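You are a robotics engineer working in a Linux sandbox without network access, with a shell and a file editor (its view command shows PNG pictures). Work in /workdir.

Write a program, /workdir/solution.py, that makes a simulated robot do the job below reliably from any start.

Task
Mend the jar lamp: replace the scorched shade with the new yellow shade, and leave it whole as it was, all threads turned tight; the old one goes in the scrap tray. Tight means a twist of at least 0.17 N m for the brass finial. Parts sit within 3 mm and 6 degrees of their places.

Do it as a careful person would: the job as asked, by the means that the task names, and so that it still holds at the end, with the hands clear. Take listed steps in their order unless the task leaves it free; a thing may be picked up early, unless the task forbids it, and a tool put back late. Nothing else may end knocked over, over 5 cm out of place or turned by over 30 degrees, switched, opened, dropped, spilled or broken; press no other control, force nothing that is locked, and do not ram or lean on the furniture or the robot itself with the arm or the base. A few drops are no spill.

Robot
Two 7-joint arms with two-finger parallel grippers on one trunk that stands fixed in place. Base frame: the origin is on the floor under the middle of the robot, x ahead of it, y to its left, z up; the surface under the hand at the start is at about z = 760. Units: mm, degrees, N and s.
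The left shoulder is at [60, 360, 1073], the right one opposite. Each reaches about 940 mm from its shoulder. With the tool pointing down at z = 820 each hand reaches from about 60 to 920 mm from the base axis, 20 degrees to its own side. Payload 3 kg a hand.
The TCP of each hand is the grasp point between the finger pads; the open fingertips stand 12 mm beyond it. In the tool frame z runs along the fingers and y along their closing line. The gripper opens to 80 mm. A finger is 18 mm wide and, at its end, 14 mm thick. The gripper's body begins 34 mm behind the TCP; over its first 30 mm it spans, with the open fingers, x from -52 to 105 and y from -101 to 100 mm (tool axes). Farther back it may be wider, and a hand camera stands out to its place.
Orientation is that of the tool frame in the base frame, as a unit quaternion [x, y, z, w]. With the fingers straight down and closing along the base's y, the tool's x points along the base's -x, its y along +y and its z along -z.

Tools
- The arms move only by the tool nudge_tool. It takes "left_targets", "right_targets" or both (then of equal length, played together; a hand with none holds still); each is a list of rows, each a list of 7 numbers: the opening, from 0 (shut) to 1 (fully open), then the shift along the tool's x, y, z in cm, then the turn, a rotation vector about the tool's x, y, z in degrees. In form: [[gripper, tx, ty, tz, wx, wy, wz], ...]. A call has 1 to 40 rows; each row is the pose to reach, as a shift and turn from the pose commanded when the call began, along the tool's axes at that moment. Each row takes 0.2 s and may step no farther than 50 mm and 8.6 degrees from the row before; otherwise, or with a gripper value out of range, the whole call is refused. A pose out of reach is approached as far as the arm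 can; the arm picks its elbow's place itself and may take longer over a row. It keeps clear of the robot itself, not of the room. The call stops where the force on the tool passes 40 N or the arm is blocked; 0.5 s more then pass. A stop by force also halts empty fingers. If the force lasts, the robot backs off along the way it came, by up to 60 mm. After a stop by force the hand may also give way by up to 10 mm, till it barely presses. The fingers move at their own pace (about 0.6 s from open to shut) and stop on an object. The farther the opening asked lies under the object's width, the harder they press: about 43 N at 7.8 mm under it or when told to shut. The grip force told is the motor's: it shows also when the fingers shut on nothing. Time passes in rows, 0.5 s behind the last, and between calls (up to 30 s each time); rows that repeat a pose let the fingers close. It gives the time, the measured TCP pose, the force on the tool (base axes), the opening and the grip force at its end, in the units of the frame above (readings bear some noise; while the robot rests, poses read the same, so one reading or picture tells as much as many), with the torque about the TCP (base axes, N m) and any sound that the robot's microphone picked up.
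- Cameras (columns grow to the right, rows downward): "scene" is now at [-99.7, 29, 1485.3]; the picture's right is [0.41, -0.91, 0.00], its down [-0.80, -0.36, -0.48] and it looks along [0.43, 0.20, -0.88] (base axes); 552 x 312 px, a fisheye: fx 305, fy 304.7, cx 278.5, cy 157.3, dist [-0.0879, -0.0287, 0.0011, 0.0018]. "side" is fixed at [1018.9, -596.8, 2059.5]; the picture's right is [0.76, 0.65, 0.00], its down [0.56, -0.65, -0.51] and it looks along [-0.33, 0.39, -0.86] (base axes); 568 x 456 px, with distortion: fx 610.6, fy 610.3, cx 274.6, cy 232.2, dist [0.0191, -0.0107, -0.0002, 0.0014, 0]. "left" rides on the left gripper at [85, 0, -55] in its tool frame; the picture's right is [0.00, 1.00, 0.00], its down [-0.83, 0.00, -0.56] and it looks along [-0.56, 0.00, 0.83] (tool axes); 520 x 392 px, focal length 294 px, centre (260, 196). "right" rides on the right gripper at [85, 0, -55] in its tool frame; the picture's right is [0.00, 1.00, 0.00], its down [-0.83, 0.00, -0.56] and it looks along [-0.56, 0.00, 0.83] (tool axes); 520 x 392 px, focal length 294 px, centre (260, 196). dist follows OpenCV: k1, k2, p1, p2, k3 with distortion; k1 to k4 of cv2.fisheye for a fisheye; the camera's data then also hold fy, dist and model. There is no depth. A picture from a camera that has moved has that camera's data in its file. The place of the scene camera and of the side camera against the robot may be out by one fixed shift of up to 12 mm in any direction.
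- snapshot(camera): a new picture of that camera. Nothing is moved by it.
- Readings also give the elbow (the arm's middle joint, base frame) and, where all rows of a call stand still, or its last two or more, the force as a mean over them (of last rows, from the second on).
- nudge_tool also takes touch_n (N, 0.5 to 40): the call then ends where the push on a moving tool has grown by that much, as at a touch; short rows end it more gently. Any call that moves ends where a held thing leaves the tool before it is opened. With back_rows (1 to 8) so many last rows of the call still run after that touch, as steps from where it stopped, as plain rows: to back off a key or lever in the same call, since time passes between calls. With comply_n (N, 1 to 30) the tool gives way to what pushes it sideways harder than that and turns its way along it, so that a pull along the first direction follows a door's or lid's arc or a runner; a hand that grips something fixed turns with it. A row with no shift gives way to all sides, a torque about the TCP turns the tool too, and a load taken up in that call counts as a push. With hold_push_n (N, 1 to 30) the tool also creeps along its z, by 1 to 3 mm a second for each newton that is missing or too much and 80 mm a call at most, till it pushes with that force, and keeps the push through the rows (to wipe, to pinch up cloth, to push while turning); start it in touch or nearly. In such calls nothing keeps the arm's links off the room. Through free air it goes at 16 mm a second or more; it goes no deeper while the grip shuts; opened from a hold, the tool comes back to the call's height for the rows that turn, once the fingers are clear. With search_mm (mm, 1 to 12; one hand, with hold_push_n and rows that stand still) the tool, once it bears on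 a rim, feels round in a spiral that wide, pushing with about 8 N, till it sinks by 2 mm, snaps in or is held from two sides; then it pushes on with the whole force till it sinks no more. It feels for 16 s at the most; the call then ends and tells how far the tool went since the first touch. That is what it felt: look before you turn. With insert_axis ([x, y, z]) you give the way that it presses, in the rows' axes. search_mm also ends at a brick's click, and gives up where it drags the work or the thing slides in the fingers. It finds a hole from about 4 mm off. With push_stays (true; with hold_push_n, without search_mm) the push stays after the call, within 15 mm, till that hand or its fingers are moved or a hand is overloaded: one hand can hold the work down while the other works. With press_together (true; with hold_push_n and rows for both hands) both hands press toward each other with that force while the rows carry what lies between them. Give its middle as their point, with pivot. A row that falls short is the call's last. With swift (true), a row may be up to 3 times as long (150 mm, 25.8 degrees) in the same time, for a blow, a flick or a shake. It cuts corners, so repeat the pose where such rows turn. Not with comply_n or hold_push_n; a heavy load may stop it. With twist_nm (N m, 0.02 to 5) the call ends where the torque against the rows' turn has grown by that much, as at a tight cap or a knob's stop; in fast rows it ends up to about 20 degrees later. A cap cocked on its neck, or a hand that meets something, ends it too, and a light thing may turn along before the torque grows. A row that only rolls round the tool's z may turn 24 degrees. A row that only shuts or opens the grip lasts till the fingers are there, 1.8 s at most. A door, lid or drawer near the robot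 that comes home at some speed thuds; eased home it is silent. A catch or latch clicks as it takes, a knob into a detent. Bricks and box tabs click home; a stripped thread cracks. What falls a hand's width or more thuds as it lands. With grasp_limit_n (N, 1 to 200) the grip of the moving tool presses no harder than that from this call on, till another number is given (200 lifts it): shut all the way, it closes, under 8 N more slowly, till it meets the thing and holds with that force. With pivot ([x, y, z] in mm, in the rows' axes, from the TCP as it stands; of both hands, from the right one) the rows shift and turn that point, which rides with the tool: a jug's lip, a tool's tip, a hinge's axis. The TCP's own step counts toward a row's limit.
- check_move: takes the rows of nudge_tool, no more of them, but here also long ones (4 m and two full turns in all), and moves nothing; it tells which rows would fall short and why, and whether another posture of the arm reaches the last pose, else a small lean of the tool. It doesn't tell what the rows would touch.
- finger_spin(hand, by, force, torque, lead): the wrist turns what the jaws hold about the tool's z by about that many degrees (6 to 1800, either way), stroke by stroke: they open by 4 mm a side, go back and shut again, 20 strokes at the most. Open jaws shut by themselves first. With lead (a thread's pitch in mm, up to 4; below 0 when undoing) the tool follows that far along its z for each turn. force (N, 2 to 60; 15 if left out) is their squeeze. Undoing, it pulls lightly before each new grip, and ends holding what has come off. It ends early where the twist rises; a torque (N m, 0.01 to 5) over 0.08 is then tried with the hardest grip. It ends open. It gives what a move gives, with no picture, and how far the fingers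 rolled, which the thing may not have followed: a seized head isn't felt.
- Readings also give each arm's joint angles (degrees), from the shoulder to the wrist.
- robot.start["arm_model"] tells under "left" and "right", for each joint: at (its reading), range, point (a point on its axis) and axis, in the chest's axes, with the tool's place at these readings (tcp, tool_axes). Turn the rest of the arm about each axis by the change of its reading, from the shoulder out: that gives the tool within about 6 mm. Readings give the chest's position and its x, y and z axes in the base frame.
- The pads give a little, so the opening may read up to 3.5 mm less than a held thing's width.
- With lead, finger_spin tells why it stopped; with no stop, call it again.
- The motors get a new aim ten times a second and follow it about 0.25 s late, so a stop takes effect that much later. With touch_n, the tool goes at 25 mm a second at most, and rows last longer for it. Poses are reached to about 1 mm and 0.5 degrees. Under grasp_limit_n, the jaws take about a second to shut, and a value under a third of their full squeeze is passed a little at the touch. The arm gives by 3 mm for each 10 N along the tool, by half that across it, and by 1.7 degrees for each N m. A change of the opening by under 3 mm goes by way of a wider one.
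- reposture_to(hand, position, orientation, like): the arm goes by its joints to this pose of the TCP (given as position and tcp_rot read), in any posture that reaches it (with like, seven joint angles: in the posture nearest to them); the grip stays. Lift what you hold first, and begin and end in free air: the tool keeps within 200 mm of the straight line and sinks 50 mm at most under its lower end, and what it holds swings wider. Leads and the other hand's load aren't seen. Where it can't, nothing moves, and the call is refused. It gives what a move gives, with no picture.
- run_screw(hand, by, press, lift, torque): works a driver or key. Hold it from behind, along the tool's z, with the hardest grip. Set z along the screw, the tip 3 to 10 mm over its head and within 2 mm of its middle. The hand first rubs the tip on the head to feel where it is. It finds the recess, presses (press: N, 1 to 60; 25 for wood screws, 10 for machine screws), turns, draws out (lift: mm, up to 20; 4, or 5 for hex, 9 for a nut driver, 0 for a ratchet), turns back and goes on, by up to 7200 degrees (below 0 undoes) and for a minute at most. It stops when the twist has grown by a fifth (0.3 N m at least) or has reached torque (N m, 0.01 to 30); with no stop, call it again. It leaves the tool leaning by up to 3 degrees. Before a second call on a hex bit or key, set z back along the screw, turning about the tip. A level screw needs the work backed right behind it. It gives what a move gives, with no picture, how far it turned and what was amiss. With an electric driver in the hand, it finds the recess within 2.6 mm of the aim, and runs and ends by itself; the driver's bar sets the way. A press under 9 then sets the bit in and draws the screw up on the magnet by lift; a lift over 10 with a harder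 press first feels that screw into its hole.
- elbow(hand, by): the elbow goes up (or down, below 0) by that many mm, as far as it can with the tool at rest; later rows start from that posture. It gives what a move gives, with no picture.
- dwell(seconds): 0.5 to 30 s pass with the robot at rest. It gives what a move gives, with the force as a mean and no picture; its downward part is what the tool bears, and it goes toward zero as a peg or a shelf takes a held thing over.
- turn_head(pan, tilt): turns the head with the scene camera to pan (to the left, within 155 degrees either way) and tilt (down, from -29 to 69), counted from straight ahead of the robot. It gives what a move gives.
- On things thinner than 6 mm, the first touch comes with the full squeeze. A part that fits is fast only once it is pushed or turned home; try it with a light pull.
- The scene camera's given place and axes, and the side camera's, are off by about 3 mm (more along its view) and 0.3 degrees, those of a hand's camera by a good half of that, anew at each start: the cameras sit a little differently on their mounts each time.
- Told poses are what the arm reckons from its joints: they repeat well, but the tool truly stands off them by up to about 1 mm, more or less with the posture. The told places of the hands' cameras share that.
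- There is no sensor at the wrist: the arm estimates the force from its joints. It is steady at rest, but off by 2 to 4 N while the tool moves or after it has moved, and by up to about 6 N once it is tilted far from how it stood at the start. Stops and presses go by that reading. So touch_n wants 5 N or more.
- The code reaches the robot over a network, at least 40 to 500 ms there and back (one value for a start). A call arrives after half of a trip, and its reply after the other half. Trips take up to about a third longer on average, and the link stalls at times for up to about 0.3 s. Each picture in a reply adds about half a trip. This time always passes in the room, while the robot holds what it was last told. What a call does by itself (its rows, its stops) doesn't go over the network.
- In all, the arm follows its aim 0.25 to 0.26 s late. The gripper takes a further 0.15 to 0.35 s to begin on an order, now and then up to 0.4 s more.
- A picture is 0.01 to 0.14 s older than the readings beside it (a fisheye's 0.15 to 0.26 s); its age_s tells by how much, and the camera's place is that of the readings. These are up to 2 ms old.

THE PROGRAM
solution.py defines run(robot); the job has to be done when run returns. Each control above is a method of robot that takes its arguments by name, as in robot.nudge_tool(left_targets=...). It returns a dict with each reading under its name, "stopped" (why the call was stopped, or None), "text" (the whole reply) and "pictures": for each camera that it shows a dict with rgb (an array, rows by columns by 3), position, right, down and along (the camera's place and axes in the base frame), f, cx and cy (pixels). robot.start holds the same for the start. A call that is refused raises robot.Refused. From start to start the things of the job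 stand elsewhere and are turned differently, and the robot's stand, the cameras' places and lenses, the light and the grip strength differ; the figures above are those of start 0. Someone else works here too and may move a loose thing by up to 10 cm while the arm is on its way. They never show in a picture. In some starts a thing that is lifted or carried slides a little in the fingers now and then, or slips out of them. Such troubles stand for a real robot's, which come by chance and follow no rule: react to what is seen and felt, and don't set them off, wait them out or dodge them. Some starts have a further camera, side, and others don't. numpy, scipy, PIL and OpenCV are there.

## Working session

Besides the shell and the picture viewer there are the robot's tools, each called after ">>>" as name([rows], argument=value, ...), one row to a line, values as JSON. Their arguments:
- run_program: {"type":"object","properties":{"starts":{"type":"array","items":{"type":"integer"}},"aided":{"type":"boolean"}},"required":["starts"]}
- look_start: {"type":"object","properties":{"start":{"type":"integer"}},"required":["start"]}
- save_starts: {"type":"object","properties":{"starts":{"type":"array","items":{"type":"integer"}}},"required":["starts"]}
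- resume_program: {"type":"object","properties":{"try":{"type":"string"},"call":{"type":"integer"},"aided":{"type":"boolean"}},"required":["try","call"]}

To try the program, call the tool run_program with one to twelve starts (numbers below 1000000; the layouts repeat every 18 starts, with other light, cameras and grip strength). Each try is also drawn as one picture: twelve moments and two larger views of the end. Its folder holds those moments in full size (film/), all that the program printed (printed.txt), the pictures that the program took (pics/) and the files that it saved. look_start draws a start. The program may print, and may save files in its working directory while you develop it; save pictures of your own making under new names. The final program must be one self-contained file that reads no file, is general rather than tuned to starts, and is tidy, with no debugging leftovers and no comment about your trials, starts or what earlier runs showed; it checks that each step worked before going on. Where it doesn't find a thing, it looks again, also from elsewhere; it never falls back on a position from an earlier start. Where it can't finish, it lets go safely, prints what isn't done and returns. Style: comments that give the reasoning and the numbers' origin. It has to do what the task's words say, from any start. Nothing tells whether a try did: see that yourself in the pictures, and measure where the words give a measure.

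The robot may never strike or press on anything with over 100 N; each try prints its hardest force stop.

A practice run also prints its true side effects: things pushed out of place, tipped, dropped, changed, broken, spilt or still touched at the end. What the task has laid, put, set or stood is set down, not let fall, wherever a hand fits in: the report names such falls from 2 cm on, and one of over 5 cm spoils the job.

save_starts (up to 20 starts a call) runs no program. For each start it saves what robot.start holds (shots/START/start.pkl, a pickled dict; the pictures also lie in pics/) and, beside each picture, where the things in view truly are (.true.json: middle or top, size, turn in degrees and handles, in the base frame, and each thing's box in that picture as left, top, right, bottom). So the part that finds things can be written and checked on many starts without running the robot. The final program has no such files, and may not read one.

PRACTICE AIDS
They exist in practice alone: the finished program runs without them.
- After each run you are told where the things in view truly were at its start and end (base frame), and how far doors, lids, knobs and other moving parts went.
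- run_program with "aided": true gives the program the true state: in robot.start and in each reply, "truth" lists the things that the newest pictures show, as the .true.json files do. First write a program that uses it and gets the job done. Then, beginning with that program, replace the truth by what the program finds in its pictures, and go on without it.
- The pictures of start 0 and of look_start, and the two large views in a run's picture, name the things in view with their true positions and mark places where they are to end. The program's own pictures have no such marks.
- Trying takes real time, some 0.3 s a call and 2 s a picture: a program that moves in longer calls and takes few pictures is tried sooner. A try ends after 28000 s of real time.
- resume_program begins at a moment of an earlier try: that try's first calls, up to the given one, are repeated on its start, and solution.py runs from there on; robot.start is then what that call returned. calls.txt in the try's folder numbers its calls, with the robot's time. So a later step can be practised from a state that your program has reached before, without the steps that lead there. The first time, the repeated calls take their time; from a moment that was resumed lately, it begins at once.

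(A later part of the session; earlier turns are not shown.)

View /workdir/v/left0.png

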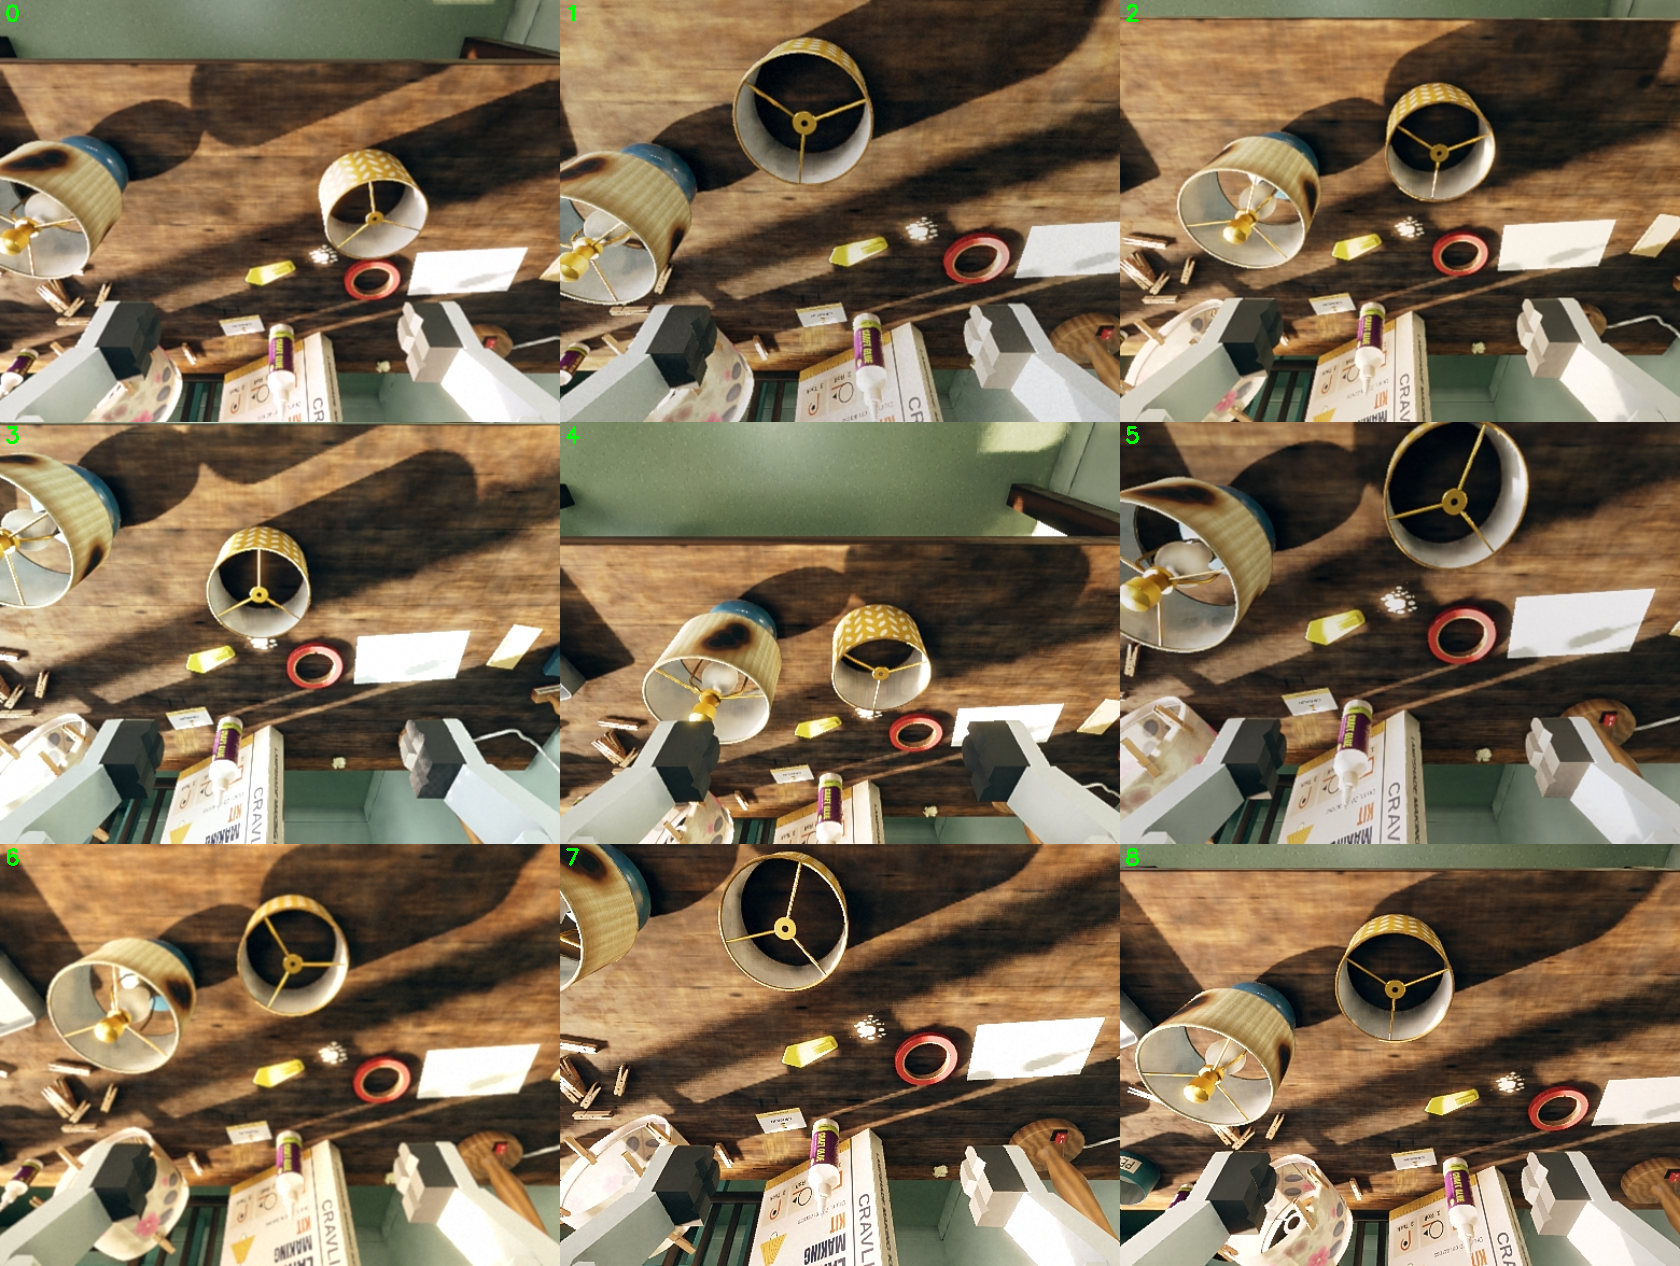

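View /workdir/v/right1.png

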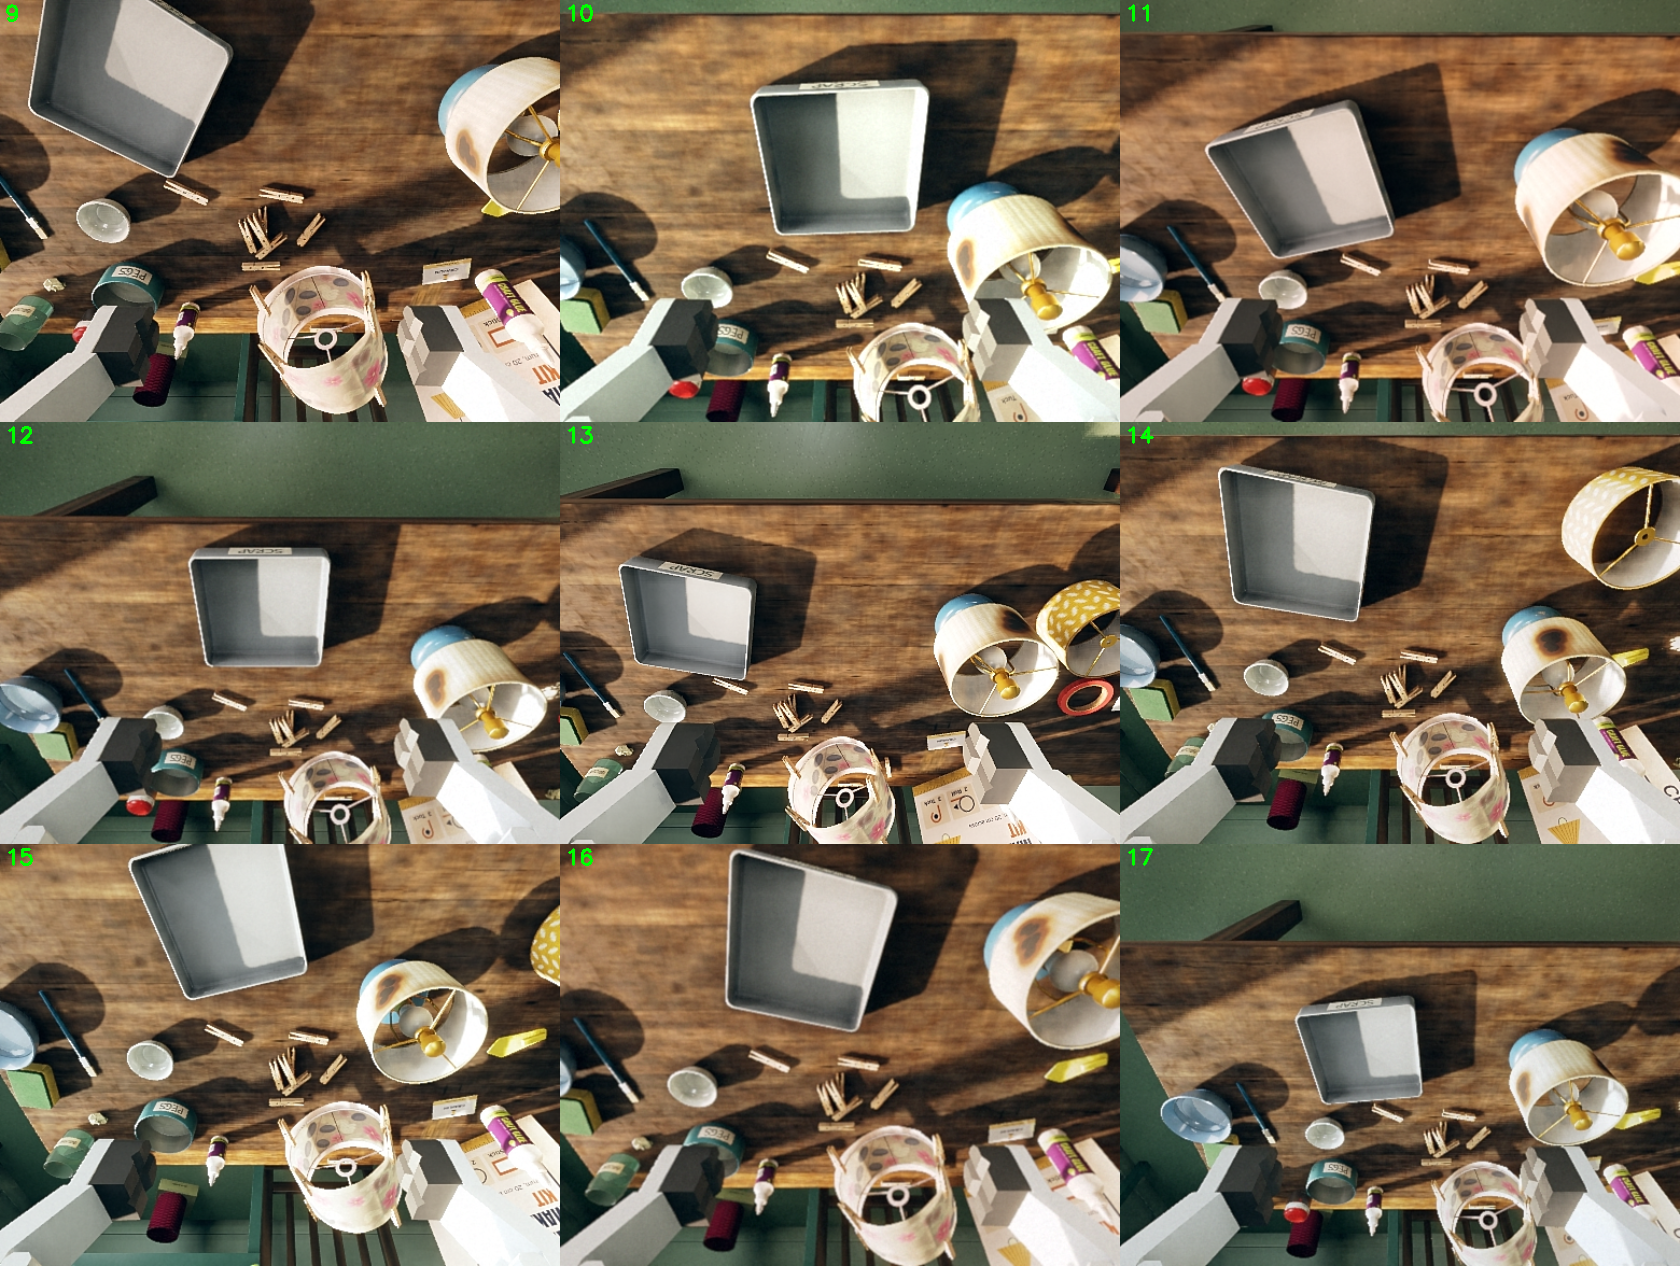

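View /workdir/v/scene0.png

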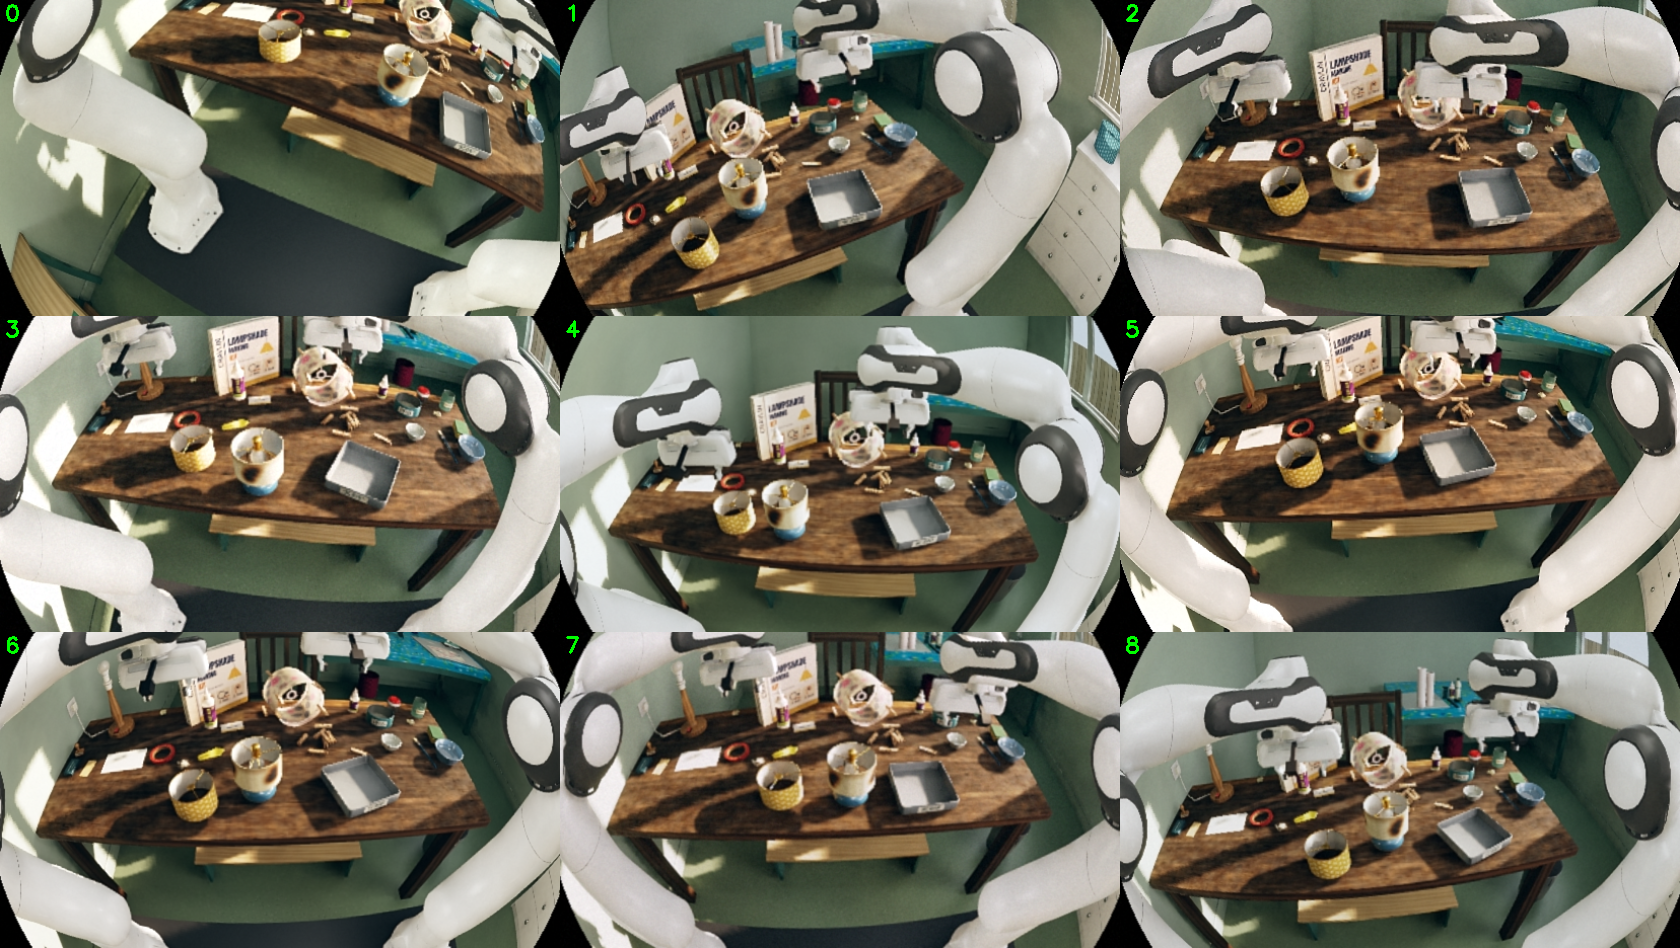

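```bash
cd /workdir; mkdir -p dev; cat > dev/xlib.py <<'EOF'
import numpy as np, pickle, time
from scipy.spatial.transform import Rotation as Rot

def down(yaw=0.0, pitch=0.0):
    R0 = np.diag([-1.0, 1.0, -1.0])
    return Rot.from_euler('z', yaw, degrees=True).as_matrix() @ R0 @ Rot.from_euler('y', pitch, degrees=True).as_matrix()

class X:
    def __init__(s, robot):
        s.r = robot; s.last = robot.start; s.truth = {}; s.n = 0
        s.grip = {h: min(1.0, robot.start[h+'_gripper_width']/80) for h in ('left','right')}
        s.take(robot.start)
    def take(s, rep):
        if 'left_position' in rep: s.last = rep
        t = rep.get('truth')
        if t:
            for th in (t['things'] if isinstance(t, dict) else t):
                if 'centre' in th or th['name'] not in s.truth: s.truth[th['name']] = th
        return rep
    def pose(s, h):
        return np.array(s.last[h+'_position'], float), Rot.from_quat(s.last[h+'_tcp_rot']).as_matrix()
    def rows(s, h, p, R, g, step=40, astep=8):
        p0, R0 = s.pose(h)
        d = R0.T @ (np.array(p, float) - p0)
        w = Rot.from_matrix(R0.T @ R).as_rotvec(degrees=True)
        n = int(max(1, np.ceil(np.linalg.norm(d)/step), np.ceil(np.linalg.norm(w)/astep)))
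        n = min(n, 39)
        return [[g, *(d*k/n/10), *(w*k/n)] for k in list(range(1, n+1))+[n]]
    def move(s, h, p=None, R=None, g=None, step=40, **kw):
        p0, R0 = s.pose(h)
        if p is None: p = p0
        if R is None: R = R0
        if g is not None: s.grip[h] = g
        rows = [[float(v) for v in r] for r in s.rows(h, p, R, s.grip[h], step)]
        t0 = time.time()
        rep = s.take(s.r.nudge_tool(**{h+'_targets': rows}, **kw))
        p1, R1 = s.pose(h)
        print('move', h, np.round(p,1), 'err', np.round(p1-p,1), round(Rot.from_matrix(R1.T@R).magnitude()*57.3,2), 'F', rep[h+'_force'], 'T', rep[h+'_torque'], 'w', rep[h+'_gripper_width'], rep[h+'_grip_force'], 'stop', rep['stopped'], 't', rep['time'], list(rep.get('pictures',{})), 'j', rep[h+'_joint angles'])
        return rep
    def snap(s, cam, tag=''):
        rep = s.take(s.r.snapshot(camera=cam))
        pic = rep['pictures'][cam]
        pickle.dump({'pic': pic, 'truth': dict(s.truth), 'rep': {k:v for k,v in s.last.items() if k!='pictures'}}, open(f'snap_{s.n:03d}_{cam}_{tag}.pkl','wb'))
        s.n += 1
        return pic
    def look(s, h, target, dist, yaw=0, pitch=0, tag=''):
        R = down(yaw, pitch)
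        along = R @ np.array([-0.5615, 0, 0.8274])
        p = np.array(target) - along*dist - R @ np.array([85, 0, -55.0])
        s.move(h, p, R)
        return s.snap(h, tag)
EOF
cat > dev/e1.py <<'EOF'
def run(robot):
    x = X(robot)
    print(robot.start['truth'])
    fin = np.array(x.truth['brass finial']['centre'])
    yel = np.array(x.truth['yellow shade']['centre']) + [0,0,40]
    rep = x.move('left', [480, 330, 1100])
    print(rep['text']); print(rep.keys())
    x.look('left', yel, 200, 0, 0, 'yel')
    x.look('left', yel, 160, 0, 25, 'yel')
    x.look('left', yel, 160, 0, -25, 'yel')
    x.move('left', [480, 400, 1100], down())
    x.look('right', fin, 250, 0, 0, 'fin')
    x.look('right', fin, 160, 0, 0, 'fin')
    x.move('right', fin+[0,0,50], down()); x.snap('right')
    x.move('right', fin+[0,0,10], down()); rep=x.r.snapshot(camera='right'); print(rep['text'], rep.keys())
    x.snap('right')
    x.move('right', fin+[0,0,100], down())
    x.look('right', fin, 200, 0, 30, 'fin')
    x.look('right', fin, 200, 0, -30, 'fin')
EOF
cat dev/xlib.py dev/e1.py > solution.py
```

```text
(no output)
```

>>> run_program(starts=[0], aided=true)

```text
start 0: the program ran to its end; ended at 21 s after 22 calls; force stops 0; side effects: none; picture: runs/002_start0/film.png
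truly, at the start (base frame, mm): blue jar lamp middle [601.0, -41.0, 849.0], turned -105.0 degrees; yellow shade middle [648.0, 373.0, 805.0], turned -134.0 degrees; brass finial middle [601.0, -41.0, 944.0], turned -105.0 degrees; scorched shade middle [601.0, -41.0, 890.0], turned -105.0 degrees; scrap tray top [611.0, -317.0, 764.0], turned -84.0 degrees; scrap tray middle [611.0, -317.0, 780.0], turned -84.0 degrees
truly, at the end (base frame, mm): blue jar lamp middle [601.0, -41.0, 849.0], turned -105.0 degrees; yellow shade middle [648.0, 373.0, 805.0], turned -134.0 degrees; brass finial middle [601.0, -41.0, 944.0], turned -105.0 degrees; scorched shade middle [601.0, -41.0, 890.0], turned -105.0 degrees; scrap tray top [611.0, -317.0, 764.0], turned -84.0 degrees; scrap tray middle [611.0, -317.0, 780.0], turned -84.0 degrees; clothes peg middle [819.0, -175.0, 765.0], turned 78.0 degrees; peg lever middle [826.0, -173.0, 765.0], turned to -0.0 degrees (shut 0.0, open 15.0)
truly, parts that move: peg lever turns from 0 (shut) to 15 (open) degrees: -0 at the start, -0 to -0 on the way, -0 at the end; peg lever turns from 0 (shut) to 15 (open) degrees: 7.3 at the start, 7.3 to 7.3 on the way, 7.3 at the end; peg lever turns from 0 (shut) to 15 (open) degrees: 7.3 at the start, 7.3 to 7.3 on the way, 7.3 at the end; peg lever turns from 0 (shut) to 15 (open) degrees: -0 at the start, -0 to -0 on the way, -0 at the end; peg lever turns from 0 (shut) to 15 (open) degrees: -0 at the start, -0 to -0 on the way, -0 at the end
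, 0.0], [-0.0001, 1.0, 0.0], [0.0, 0.0, 1.0]]
head pan, tilt: [24.3, 61.5]
dict_keys(['stopped', 'text', 'time', 'left_position', 'left_tcp_rot', 'left_force', 'left_torque', 'left_gripper_width', 'left_grip_force', 'left_joint angles', 'left_elbow', 'right_position', 'right_tcp_rot', 'right_force', 'right_torque', 'right_gripper_width', 'right_grip_force', 'right_joint angles', 'right_elbow', "left joints allow a turn about the tool's z of", 'chest position', 'chest axes', 'head pan, tilt', 'truth', 'pictures'])
move left [620.7 373.  955.5] err [-0.6  0.7 -0.6] 0.11 F [-0.4, -0.6, 0.4] T [-0.05, 0.16, 0.24] w 80.0 0.0 stop None t 3.4 [] j [1.3, 10.5, -2.8, 123.4, 0.7, 46.2, -1.9]
move left [676.3 373.  917.2] err [ 0.5 -0.8  0.2] 0.04 F [-0.1, -1.6, 1.5] T [0.03, -0.1, 0.43] w 80.0 0.1 stop None t 5.1 [] j [0.9, 36.8, -2.4, 85.4, 0.9, 82.7, -1.7]
move left [610.9 373.  913.1] err [-0.4  0.4  0.2] 0.13 F [-0.6, 0.4, 0.2] T [-0.03, 0.09, 0.19] w 80.0 0.1 stop None t 7.4 [] j [-1.1, 10.2, 0.6, 143.1, 6.2, 1.7, -6.7]
move left [ 480  400 1100] err [-0.1 -1.2  0.3] 0.41 F [0.4, -0.2, 0.1] T [-0.13, 0.12, 0.03] w 80.0 0.0 stop None t 9.4 [] j [-1.6, -23.4, -3.4, 138.5, -1.5, 64.6, -3.8]
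move right [ 545.6  -41.  1095.8] err [-0.1  0.5 -0.5] 0.16 F [0.4, -1.3, -0.8] T [0.02, -0.09, -0.11] w 80.0 0.1 stop None t 11.4 [] j [14.3, 5.1, 19.6, 108.9, -1.9, 66.4, 34.7]
move right [ 596.2  -41.  1021.4] err [0. 0. 0.] 0.11 F [-0.3, -0.6, 0.5] T [0.07, -0.05, 0.04] w 80.0 0.1 stop None t 12.9 [] j [14.3, 16.3, 18.0, 105.3, -5.8, 59.3, 34.5]
move right [601. -41. 994.] err [ 0.4 -0.1  0.4] 0.16 F [0.1, -0.7, 2.7] T [-0.08, 0.0, -0.01] w 80.0 0.1 stop None t 14.0 [] j [14.5, 18.7, 17.5, 106.2, -6.7, 56.0, 34.9]
move right [601. -41. 954.] err [ 0.6 -0.3  0.3] 0.16 F [-0.6, -0.7, 1.2] T [-0.02, -0.04, 0.04] w 80.0 0.0 stop None t 15.2 [] j [14.9, 21.7, 16.9, 108.1, -7.9, 51.2, 35.7]
taken dict_keys(['stopped', 'text', 'taken', 'truth', 'pictures'])
move right [ 601.  -41. 1044.] err [-0.6  0.6 -0.1] 0.11 F [0.5, -1.7, 2.3] T [0.05, 0.06, -0.03] w 80.0 0.0 stop None t 16.8 [] j [14.5, 15.8, 17.7, 102.6, -5.3, 62.6, 34.1]
move right [ 632.6  -41.  1053.3] err [ 0.  -0.3  0.3] 0.23 F [-1.4, -1.9, -0.7] T [0.14, -0.19, -0.03] w 80.0 0.1 stop None t 18.4 [] j [14.8, 44.1, 17.9, 55.7, 2.6, 107.7, 30.9]
move right [ 522.1  -41.  1026. ] err [-0.  -0.1  0.1] 0.33 F [2.9, -1.0, 3.0] T [-0.06, 0.43, 0.0] w 80.0 0.2 stop None t 20.9 [] j [18.0, -2.2, 17.7, 135.4, -38.3, 27.3, 67.5]
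```

```bash
cd /workdir; ls runs/002_start0 runs/002_start0/*/; head -c 3500 runs/002_start0/printed.txt; cat runs/002_start0/calls.txt | cut -c1-200 | head -8; cat > dev/mont.py <<'EOF'
import sys, glob, pickle, cv2, numpy as np
def mont(files, out, cols=3, scale=1.0, crop=None):
    ims=[]
    for f in files:
        im = pickle.load(open(f,'rb'))['pic']['rgb'][:,:,::-1].copy() if f.endswith('pkl') else cv2.imread(f)
        if crop: im=im[crop[1]:crop[3],crop[0]:crop[2]]
        im=cv2.resize(im,None,fx=scale,fy=scale,interpolation=cv2.INTER_CUBIC)
        cv2.putText(im,f.split('/')[1][:14]+' '+f.split('/')[-1][:22],(3,14),0,0.45,(0,255,0),1)
        ims.append(im)
    h=max(i.shape[0] for i in ims); w=max(i.shape[1] for i in ims)
    ims=[np.pad(i,((0,h-i.shape[0]),(0,w-i.shape[1]),(0,0))) for i in ims]
    while len(ims)%cols: ims.append(np.zeros_like(ims[0]))
    cv2.imwrite(out,np.vstack([np.hstack(ims[r:r+cols]) for r in range(0,len(ims),cols)]))
if __name__=='__main__':
    out,cols,scale=sys.argv[1],int(sys.argv[2]),float(sys.argv[3])
    fs=sys.argv[4:]; crop=None
    if fs[0].startswith('crop='): crop=[int(v) for v in fs[0][5:].split(',')]; fs=fs[1:]
    mont(fs,out,cols,scale,crop)
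EOF
python3 dev/mont.py v/a.png 3 1.2 runs/002_start0/snap*.pkl
```

```text
runs/002_start0:
calls.txt
film
film.png
pics
printed.txt
snap_000_left_yel.pkl
snap_001_left_yel.pkl
snap_002_left_yel.pkl
snap_003_right_fin.pkl
snap_004_right_fin.pkl
snap_005_right_.pkl
snap_006_right_.pkl
snap_007_right_fin.pkl
snap_008_right_fin.pkl
solution.py

runs/002_start0/film/:
00_0s.png
01_0s.png
02_5s.png
03_5s.png
04_5s.png
05_11s.png
06_11s.png
07_17s.png
08_17s.png
09_17s.png
10_21s.png
11_21s.png

runs/002_start0/pics/:
000_left.json
000_left.png
000_right.json
000_right.png
000_scene.json
000_scene.png
000_side.json
000_side.png
003_left.json
003_left.png
006_left.json
006_left.png
008_left.json
008_left.png
012_right.json
012_right.png
014_right.json
014_right.png
016_right.json
016_right.png
018_right.json
018_right.png
019_right.json
019_right.png
023_right.json
023_right.png
025_right.json
025_right.png
[{'name': 'blue jar lamp', 'centre': [601.0, -41.0, 849.0], 'size': [108.0, 108.0, 179.0], 'yaw': -105.0, 'tilt': 0, 'foot_top_z': [760.0, 939.0]}, {'name': 'yellow shade', 'centre': [648.0, 373.0, 805.0], 'size': [142.0, 142.0, 90.0], 'yaw': -134.0, 'tilt': 0, 'foot_top_z': [760.0, 850.0], 'handles': [[680.0, 342.0, 845.0]]}, {'name': 'brass finial', 'centre': [601.0, -41.0, 944.0], 'size': [25.0, 25.0, 35.0], 'yaw': -105.0, 'tilt': 0, 'foot_top_z': [927.0, 962.0]}, {'name': 'scorched shade', 'centre': [601.0, -41.0, 890.0], 'size': [142.0, 142.0, 90.0], 'yaw': -105.0, 'tilt': 0, 'foot_top_z': [845.0, 935.0], 'handles': [[645.0, -53.0, 930.0]]}, {'name': 'scrap tray', 'top': [611.0, -317.0, 764.0], 'size': [190.0, 190.0], 'yaw': -84.0}, {'name': 'scrap tray', 'centre': [611.0, -317.0, 780.0], 'size': [200.0, 200.0, 40.0], 'yaw': -84.0, 'tilt': 0, 'foot_top_z': [760.0, 800.0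]}]
move left [ 480  330 1100] err [0.3 0.1 0.1] 0.0 F [-0.3, -1.0, 0.7] T [0.04, -0.1, 0.05] w 80.0 0.0 stop None t 1.4 [] j [3.9, -23.3, 0.2, 138.5, 0.1, 64.9, 4.0]
time: 1.4
left_position: [480.3, 330.1, 1100.1]
left_tcp_rot: [0.0, 1.0, 0.0, 0.0]
left_force: [-0.3, -1.0, 0.7]
left_torque: [0.04, -0.1, 0.05]
left_gripper_width: 80.0
left_grip_force: 0.0
left_joint angles: [3.9, -23.3, 0.2, 138.5, 0.1, 64.9, 4.0]
left_elbow: [10.9, 363.1, 1396.0]
right_position: [508.1, -254.8, 1125.8]
right_tcp_rot: [0.0, 1.0, 0.0, 0.0]
right_force: [-0.5, -0.9, -0.1]
right_torque: [0.0, -0.05, -0.11]
right_gripper_width: 80.0
right_grip_force: 0.1
right_joint angles: [5.5, -17.3, 7.1, 129.1, 2.3, 68.2, 11.4]
right_elbow: [43.1, -350.9, 1399.0]
left joints allow a turn about the tool's z of: [260.0, -160.0]
chest position: [-0.0, -0.0, 1072.8]
chest axes: [[1.0, 0.0001, 0.0], [-0.0001, 1.0, 0.0], [0.0, 0.0, 1.0]]
head pan, tilt: [24.3, 61.5]
dict_keys(['stopped', 'text', 'time', 'left_position', 'left_tcp_rot', 'left_force', 'left_torque', 'left_gripper_width', 'left_grip_force', 'left_joint angles', 'left_elbow', 'right_position', 'right_tcp_rot', 'right_force', 'right_torque', 'right_gripper_width', 'right_grip_force', 'right_joint angles', 'right_elbow', "left joints allow a turn about the tool's z of", 'chest position', 'chest axes', 'head pan, tilt', 'truth', 'pictures'])
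move left [620.7 373.  955.5] err [-0.6  0.7 -0.6] 0.11 F [-0.4, -0.6, 0.4] T [-0.05, 0.16, 0.24] w 80.0 0.0 stop None t 3.4 [] j [1.3, 10.5, -2.8, 123.4, 0.7, 46.2, -1.9]
move left [676.3 373.  917.2] err [ 0.5 -0.8  0.2] 0.04 F [-0.1, -1.6, 1.5] T [0.03, -0.1, 0.43] w 80.0 0.1 stop None t 5.1 [] j [0.9, 36.8, -2.4, 85.4, 0.9, 82.7, -1.7]
move left [610.9 373.  913.1] err [-0.4  0.4  0.2] 0.13 F [-0.6, 0.4, 0.2] T [-0.03, 0.09, 0.19] w 80.0 0.1 stop None t 7.4 [] j [-1.1, 10.2, 0.6, 143.1, 6.2, 1.7, -6.7]
move left [ 480  400 1100] err [-0.1 -1.2  0.3] 0.41 F [0.4, -0.2, 0.1] T [-0.13, 0.12, 0.03] w 80.0 0.0 stop None t 9.4 [] j [-1.6, -23.4, -3.4, 138.5, -1.5, 64.6, -3.8]
move right [ 545.6  -41.  1095.8] err [-0.1  0.5 -0.5] 0.16 F [0.4, -1.3, -0.8] T [0.02, -0.09, -0.11] w 80.0 0.1 stop None t 11.4 [] j [14.3, 5.1, 19.6, 108.9, -1.9, 66.4, 34.7]
move right [ 596.2  -41.  1021.4] err [0. 0. 0.] 0.11 F [-0.3, -0.6, 0.5] T [0.07, -0.05, 0.04] w 80.0 0.1 stop None t 12.9 [] j [14.3, 16.3, 18.0, 105.3, -5.8, 59.3, 34.5]
move right [601. -41. 994.] err [ 0.4 -0.1  0.4] 0.16 F [0.1, -0.7, 2.7] T [-0.08, 0.0, -0.01] w 80.0 0.1 stop None t 14.0 [] j [14.5, 18.7, 17.5, 106.2, -6.7, 56.0, 34.9]
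move right [601. -41.1 1.4 s nudge_tool
2 3.4 s nudge_tool
3 3.5 s snapshot
4 5.1 s nudge_tool
5 5.1 s snapshot
6 7.4 s nudge_tool
7 7.4 s snapshot
8 9.4 s nudge_tool
```

View /workdir/v/a.png

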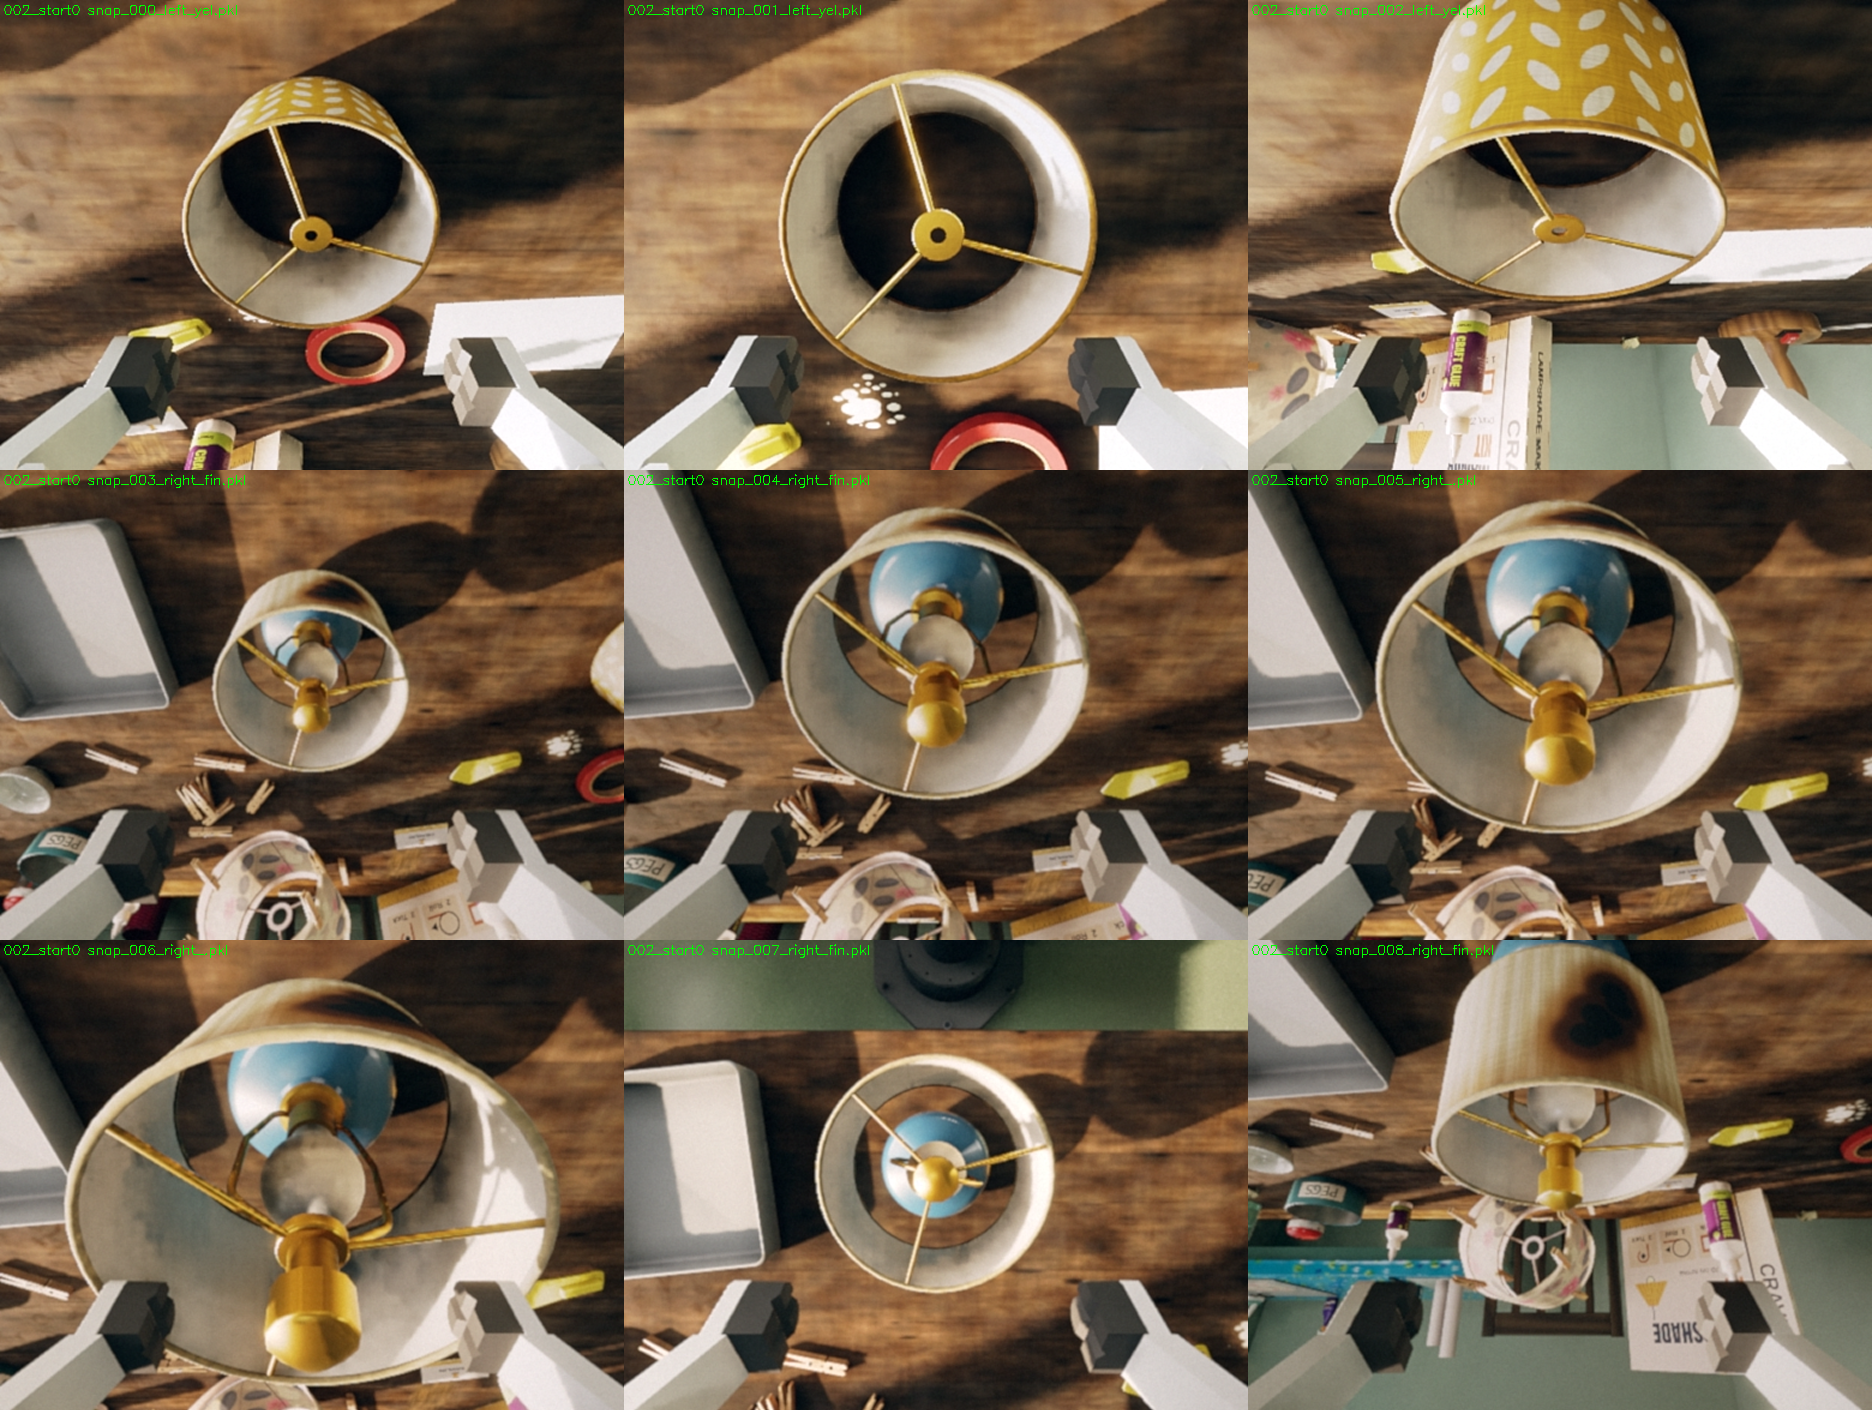

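```bash
cd /workdir; python3 dev/mont.py v/a.png 2 4 crop=160,170,420,380 runs/002_start0/snap_006*.pkl; python3 dev/mont.py v/b.png 2 6 crop=200,140,320,240 runs/002_start0/snap_008*.pkl runs/002_start0/snap_001*.pkl
cat > dev/e2.py <<'EOF'
def run(robot):
    x = X(robot)
    fin = np.array(x.truth['brass finial']['centre'])
    x.move('left', [480, 400, 1100], down())
    x.move('right', fin+[0,0,80], down(), g=0.6)
    x.move('right', fin+[0,0,7], down()); x.snap('right')
    rep = x.move('right', g=0.0, grasp_limit_n=20)
    rep = x.move('right', g=0.0)
    x.snap('right')
    for i in range(4):
        rep = x.take(robot.finger_spin(hand='right', by=-720, force=30, lead=-1.0, torque=0.5))
        print(rep['text'])
        x.snap('right')
        print([ (t['name'],t['centre'],t['yaw'],t['tilt']) for t in x.truth.values() if 'tilt' in t])
        if rep['right_grip_force']>3: break
EOF
cat dev/xlib.py dev/e2.py > solution.py
```

```text
(no output)
```

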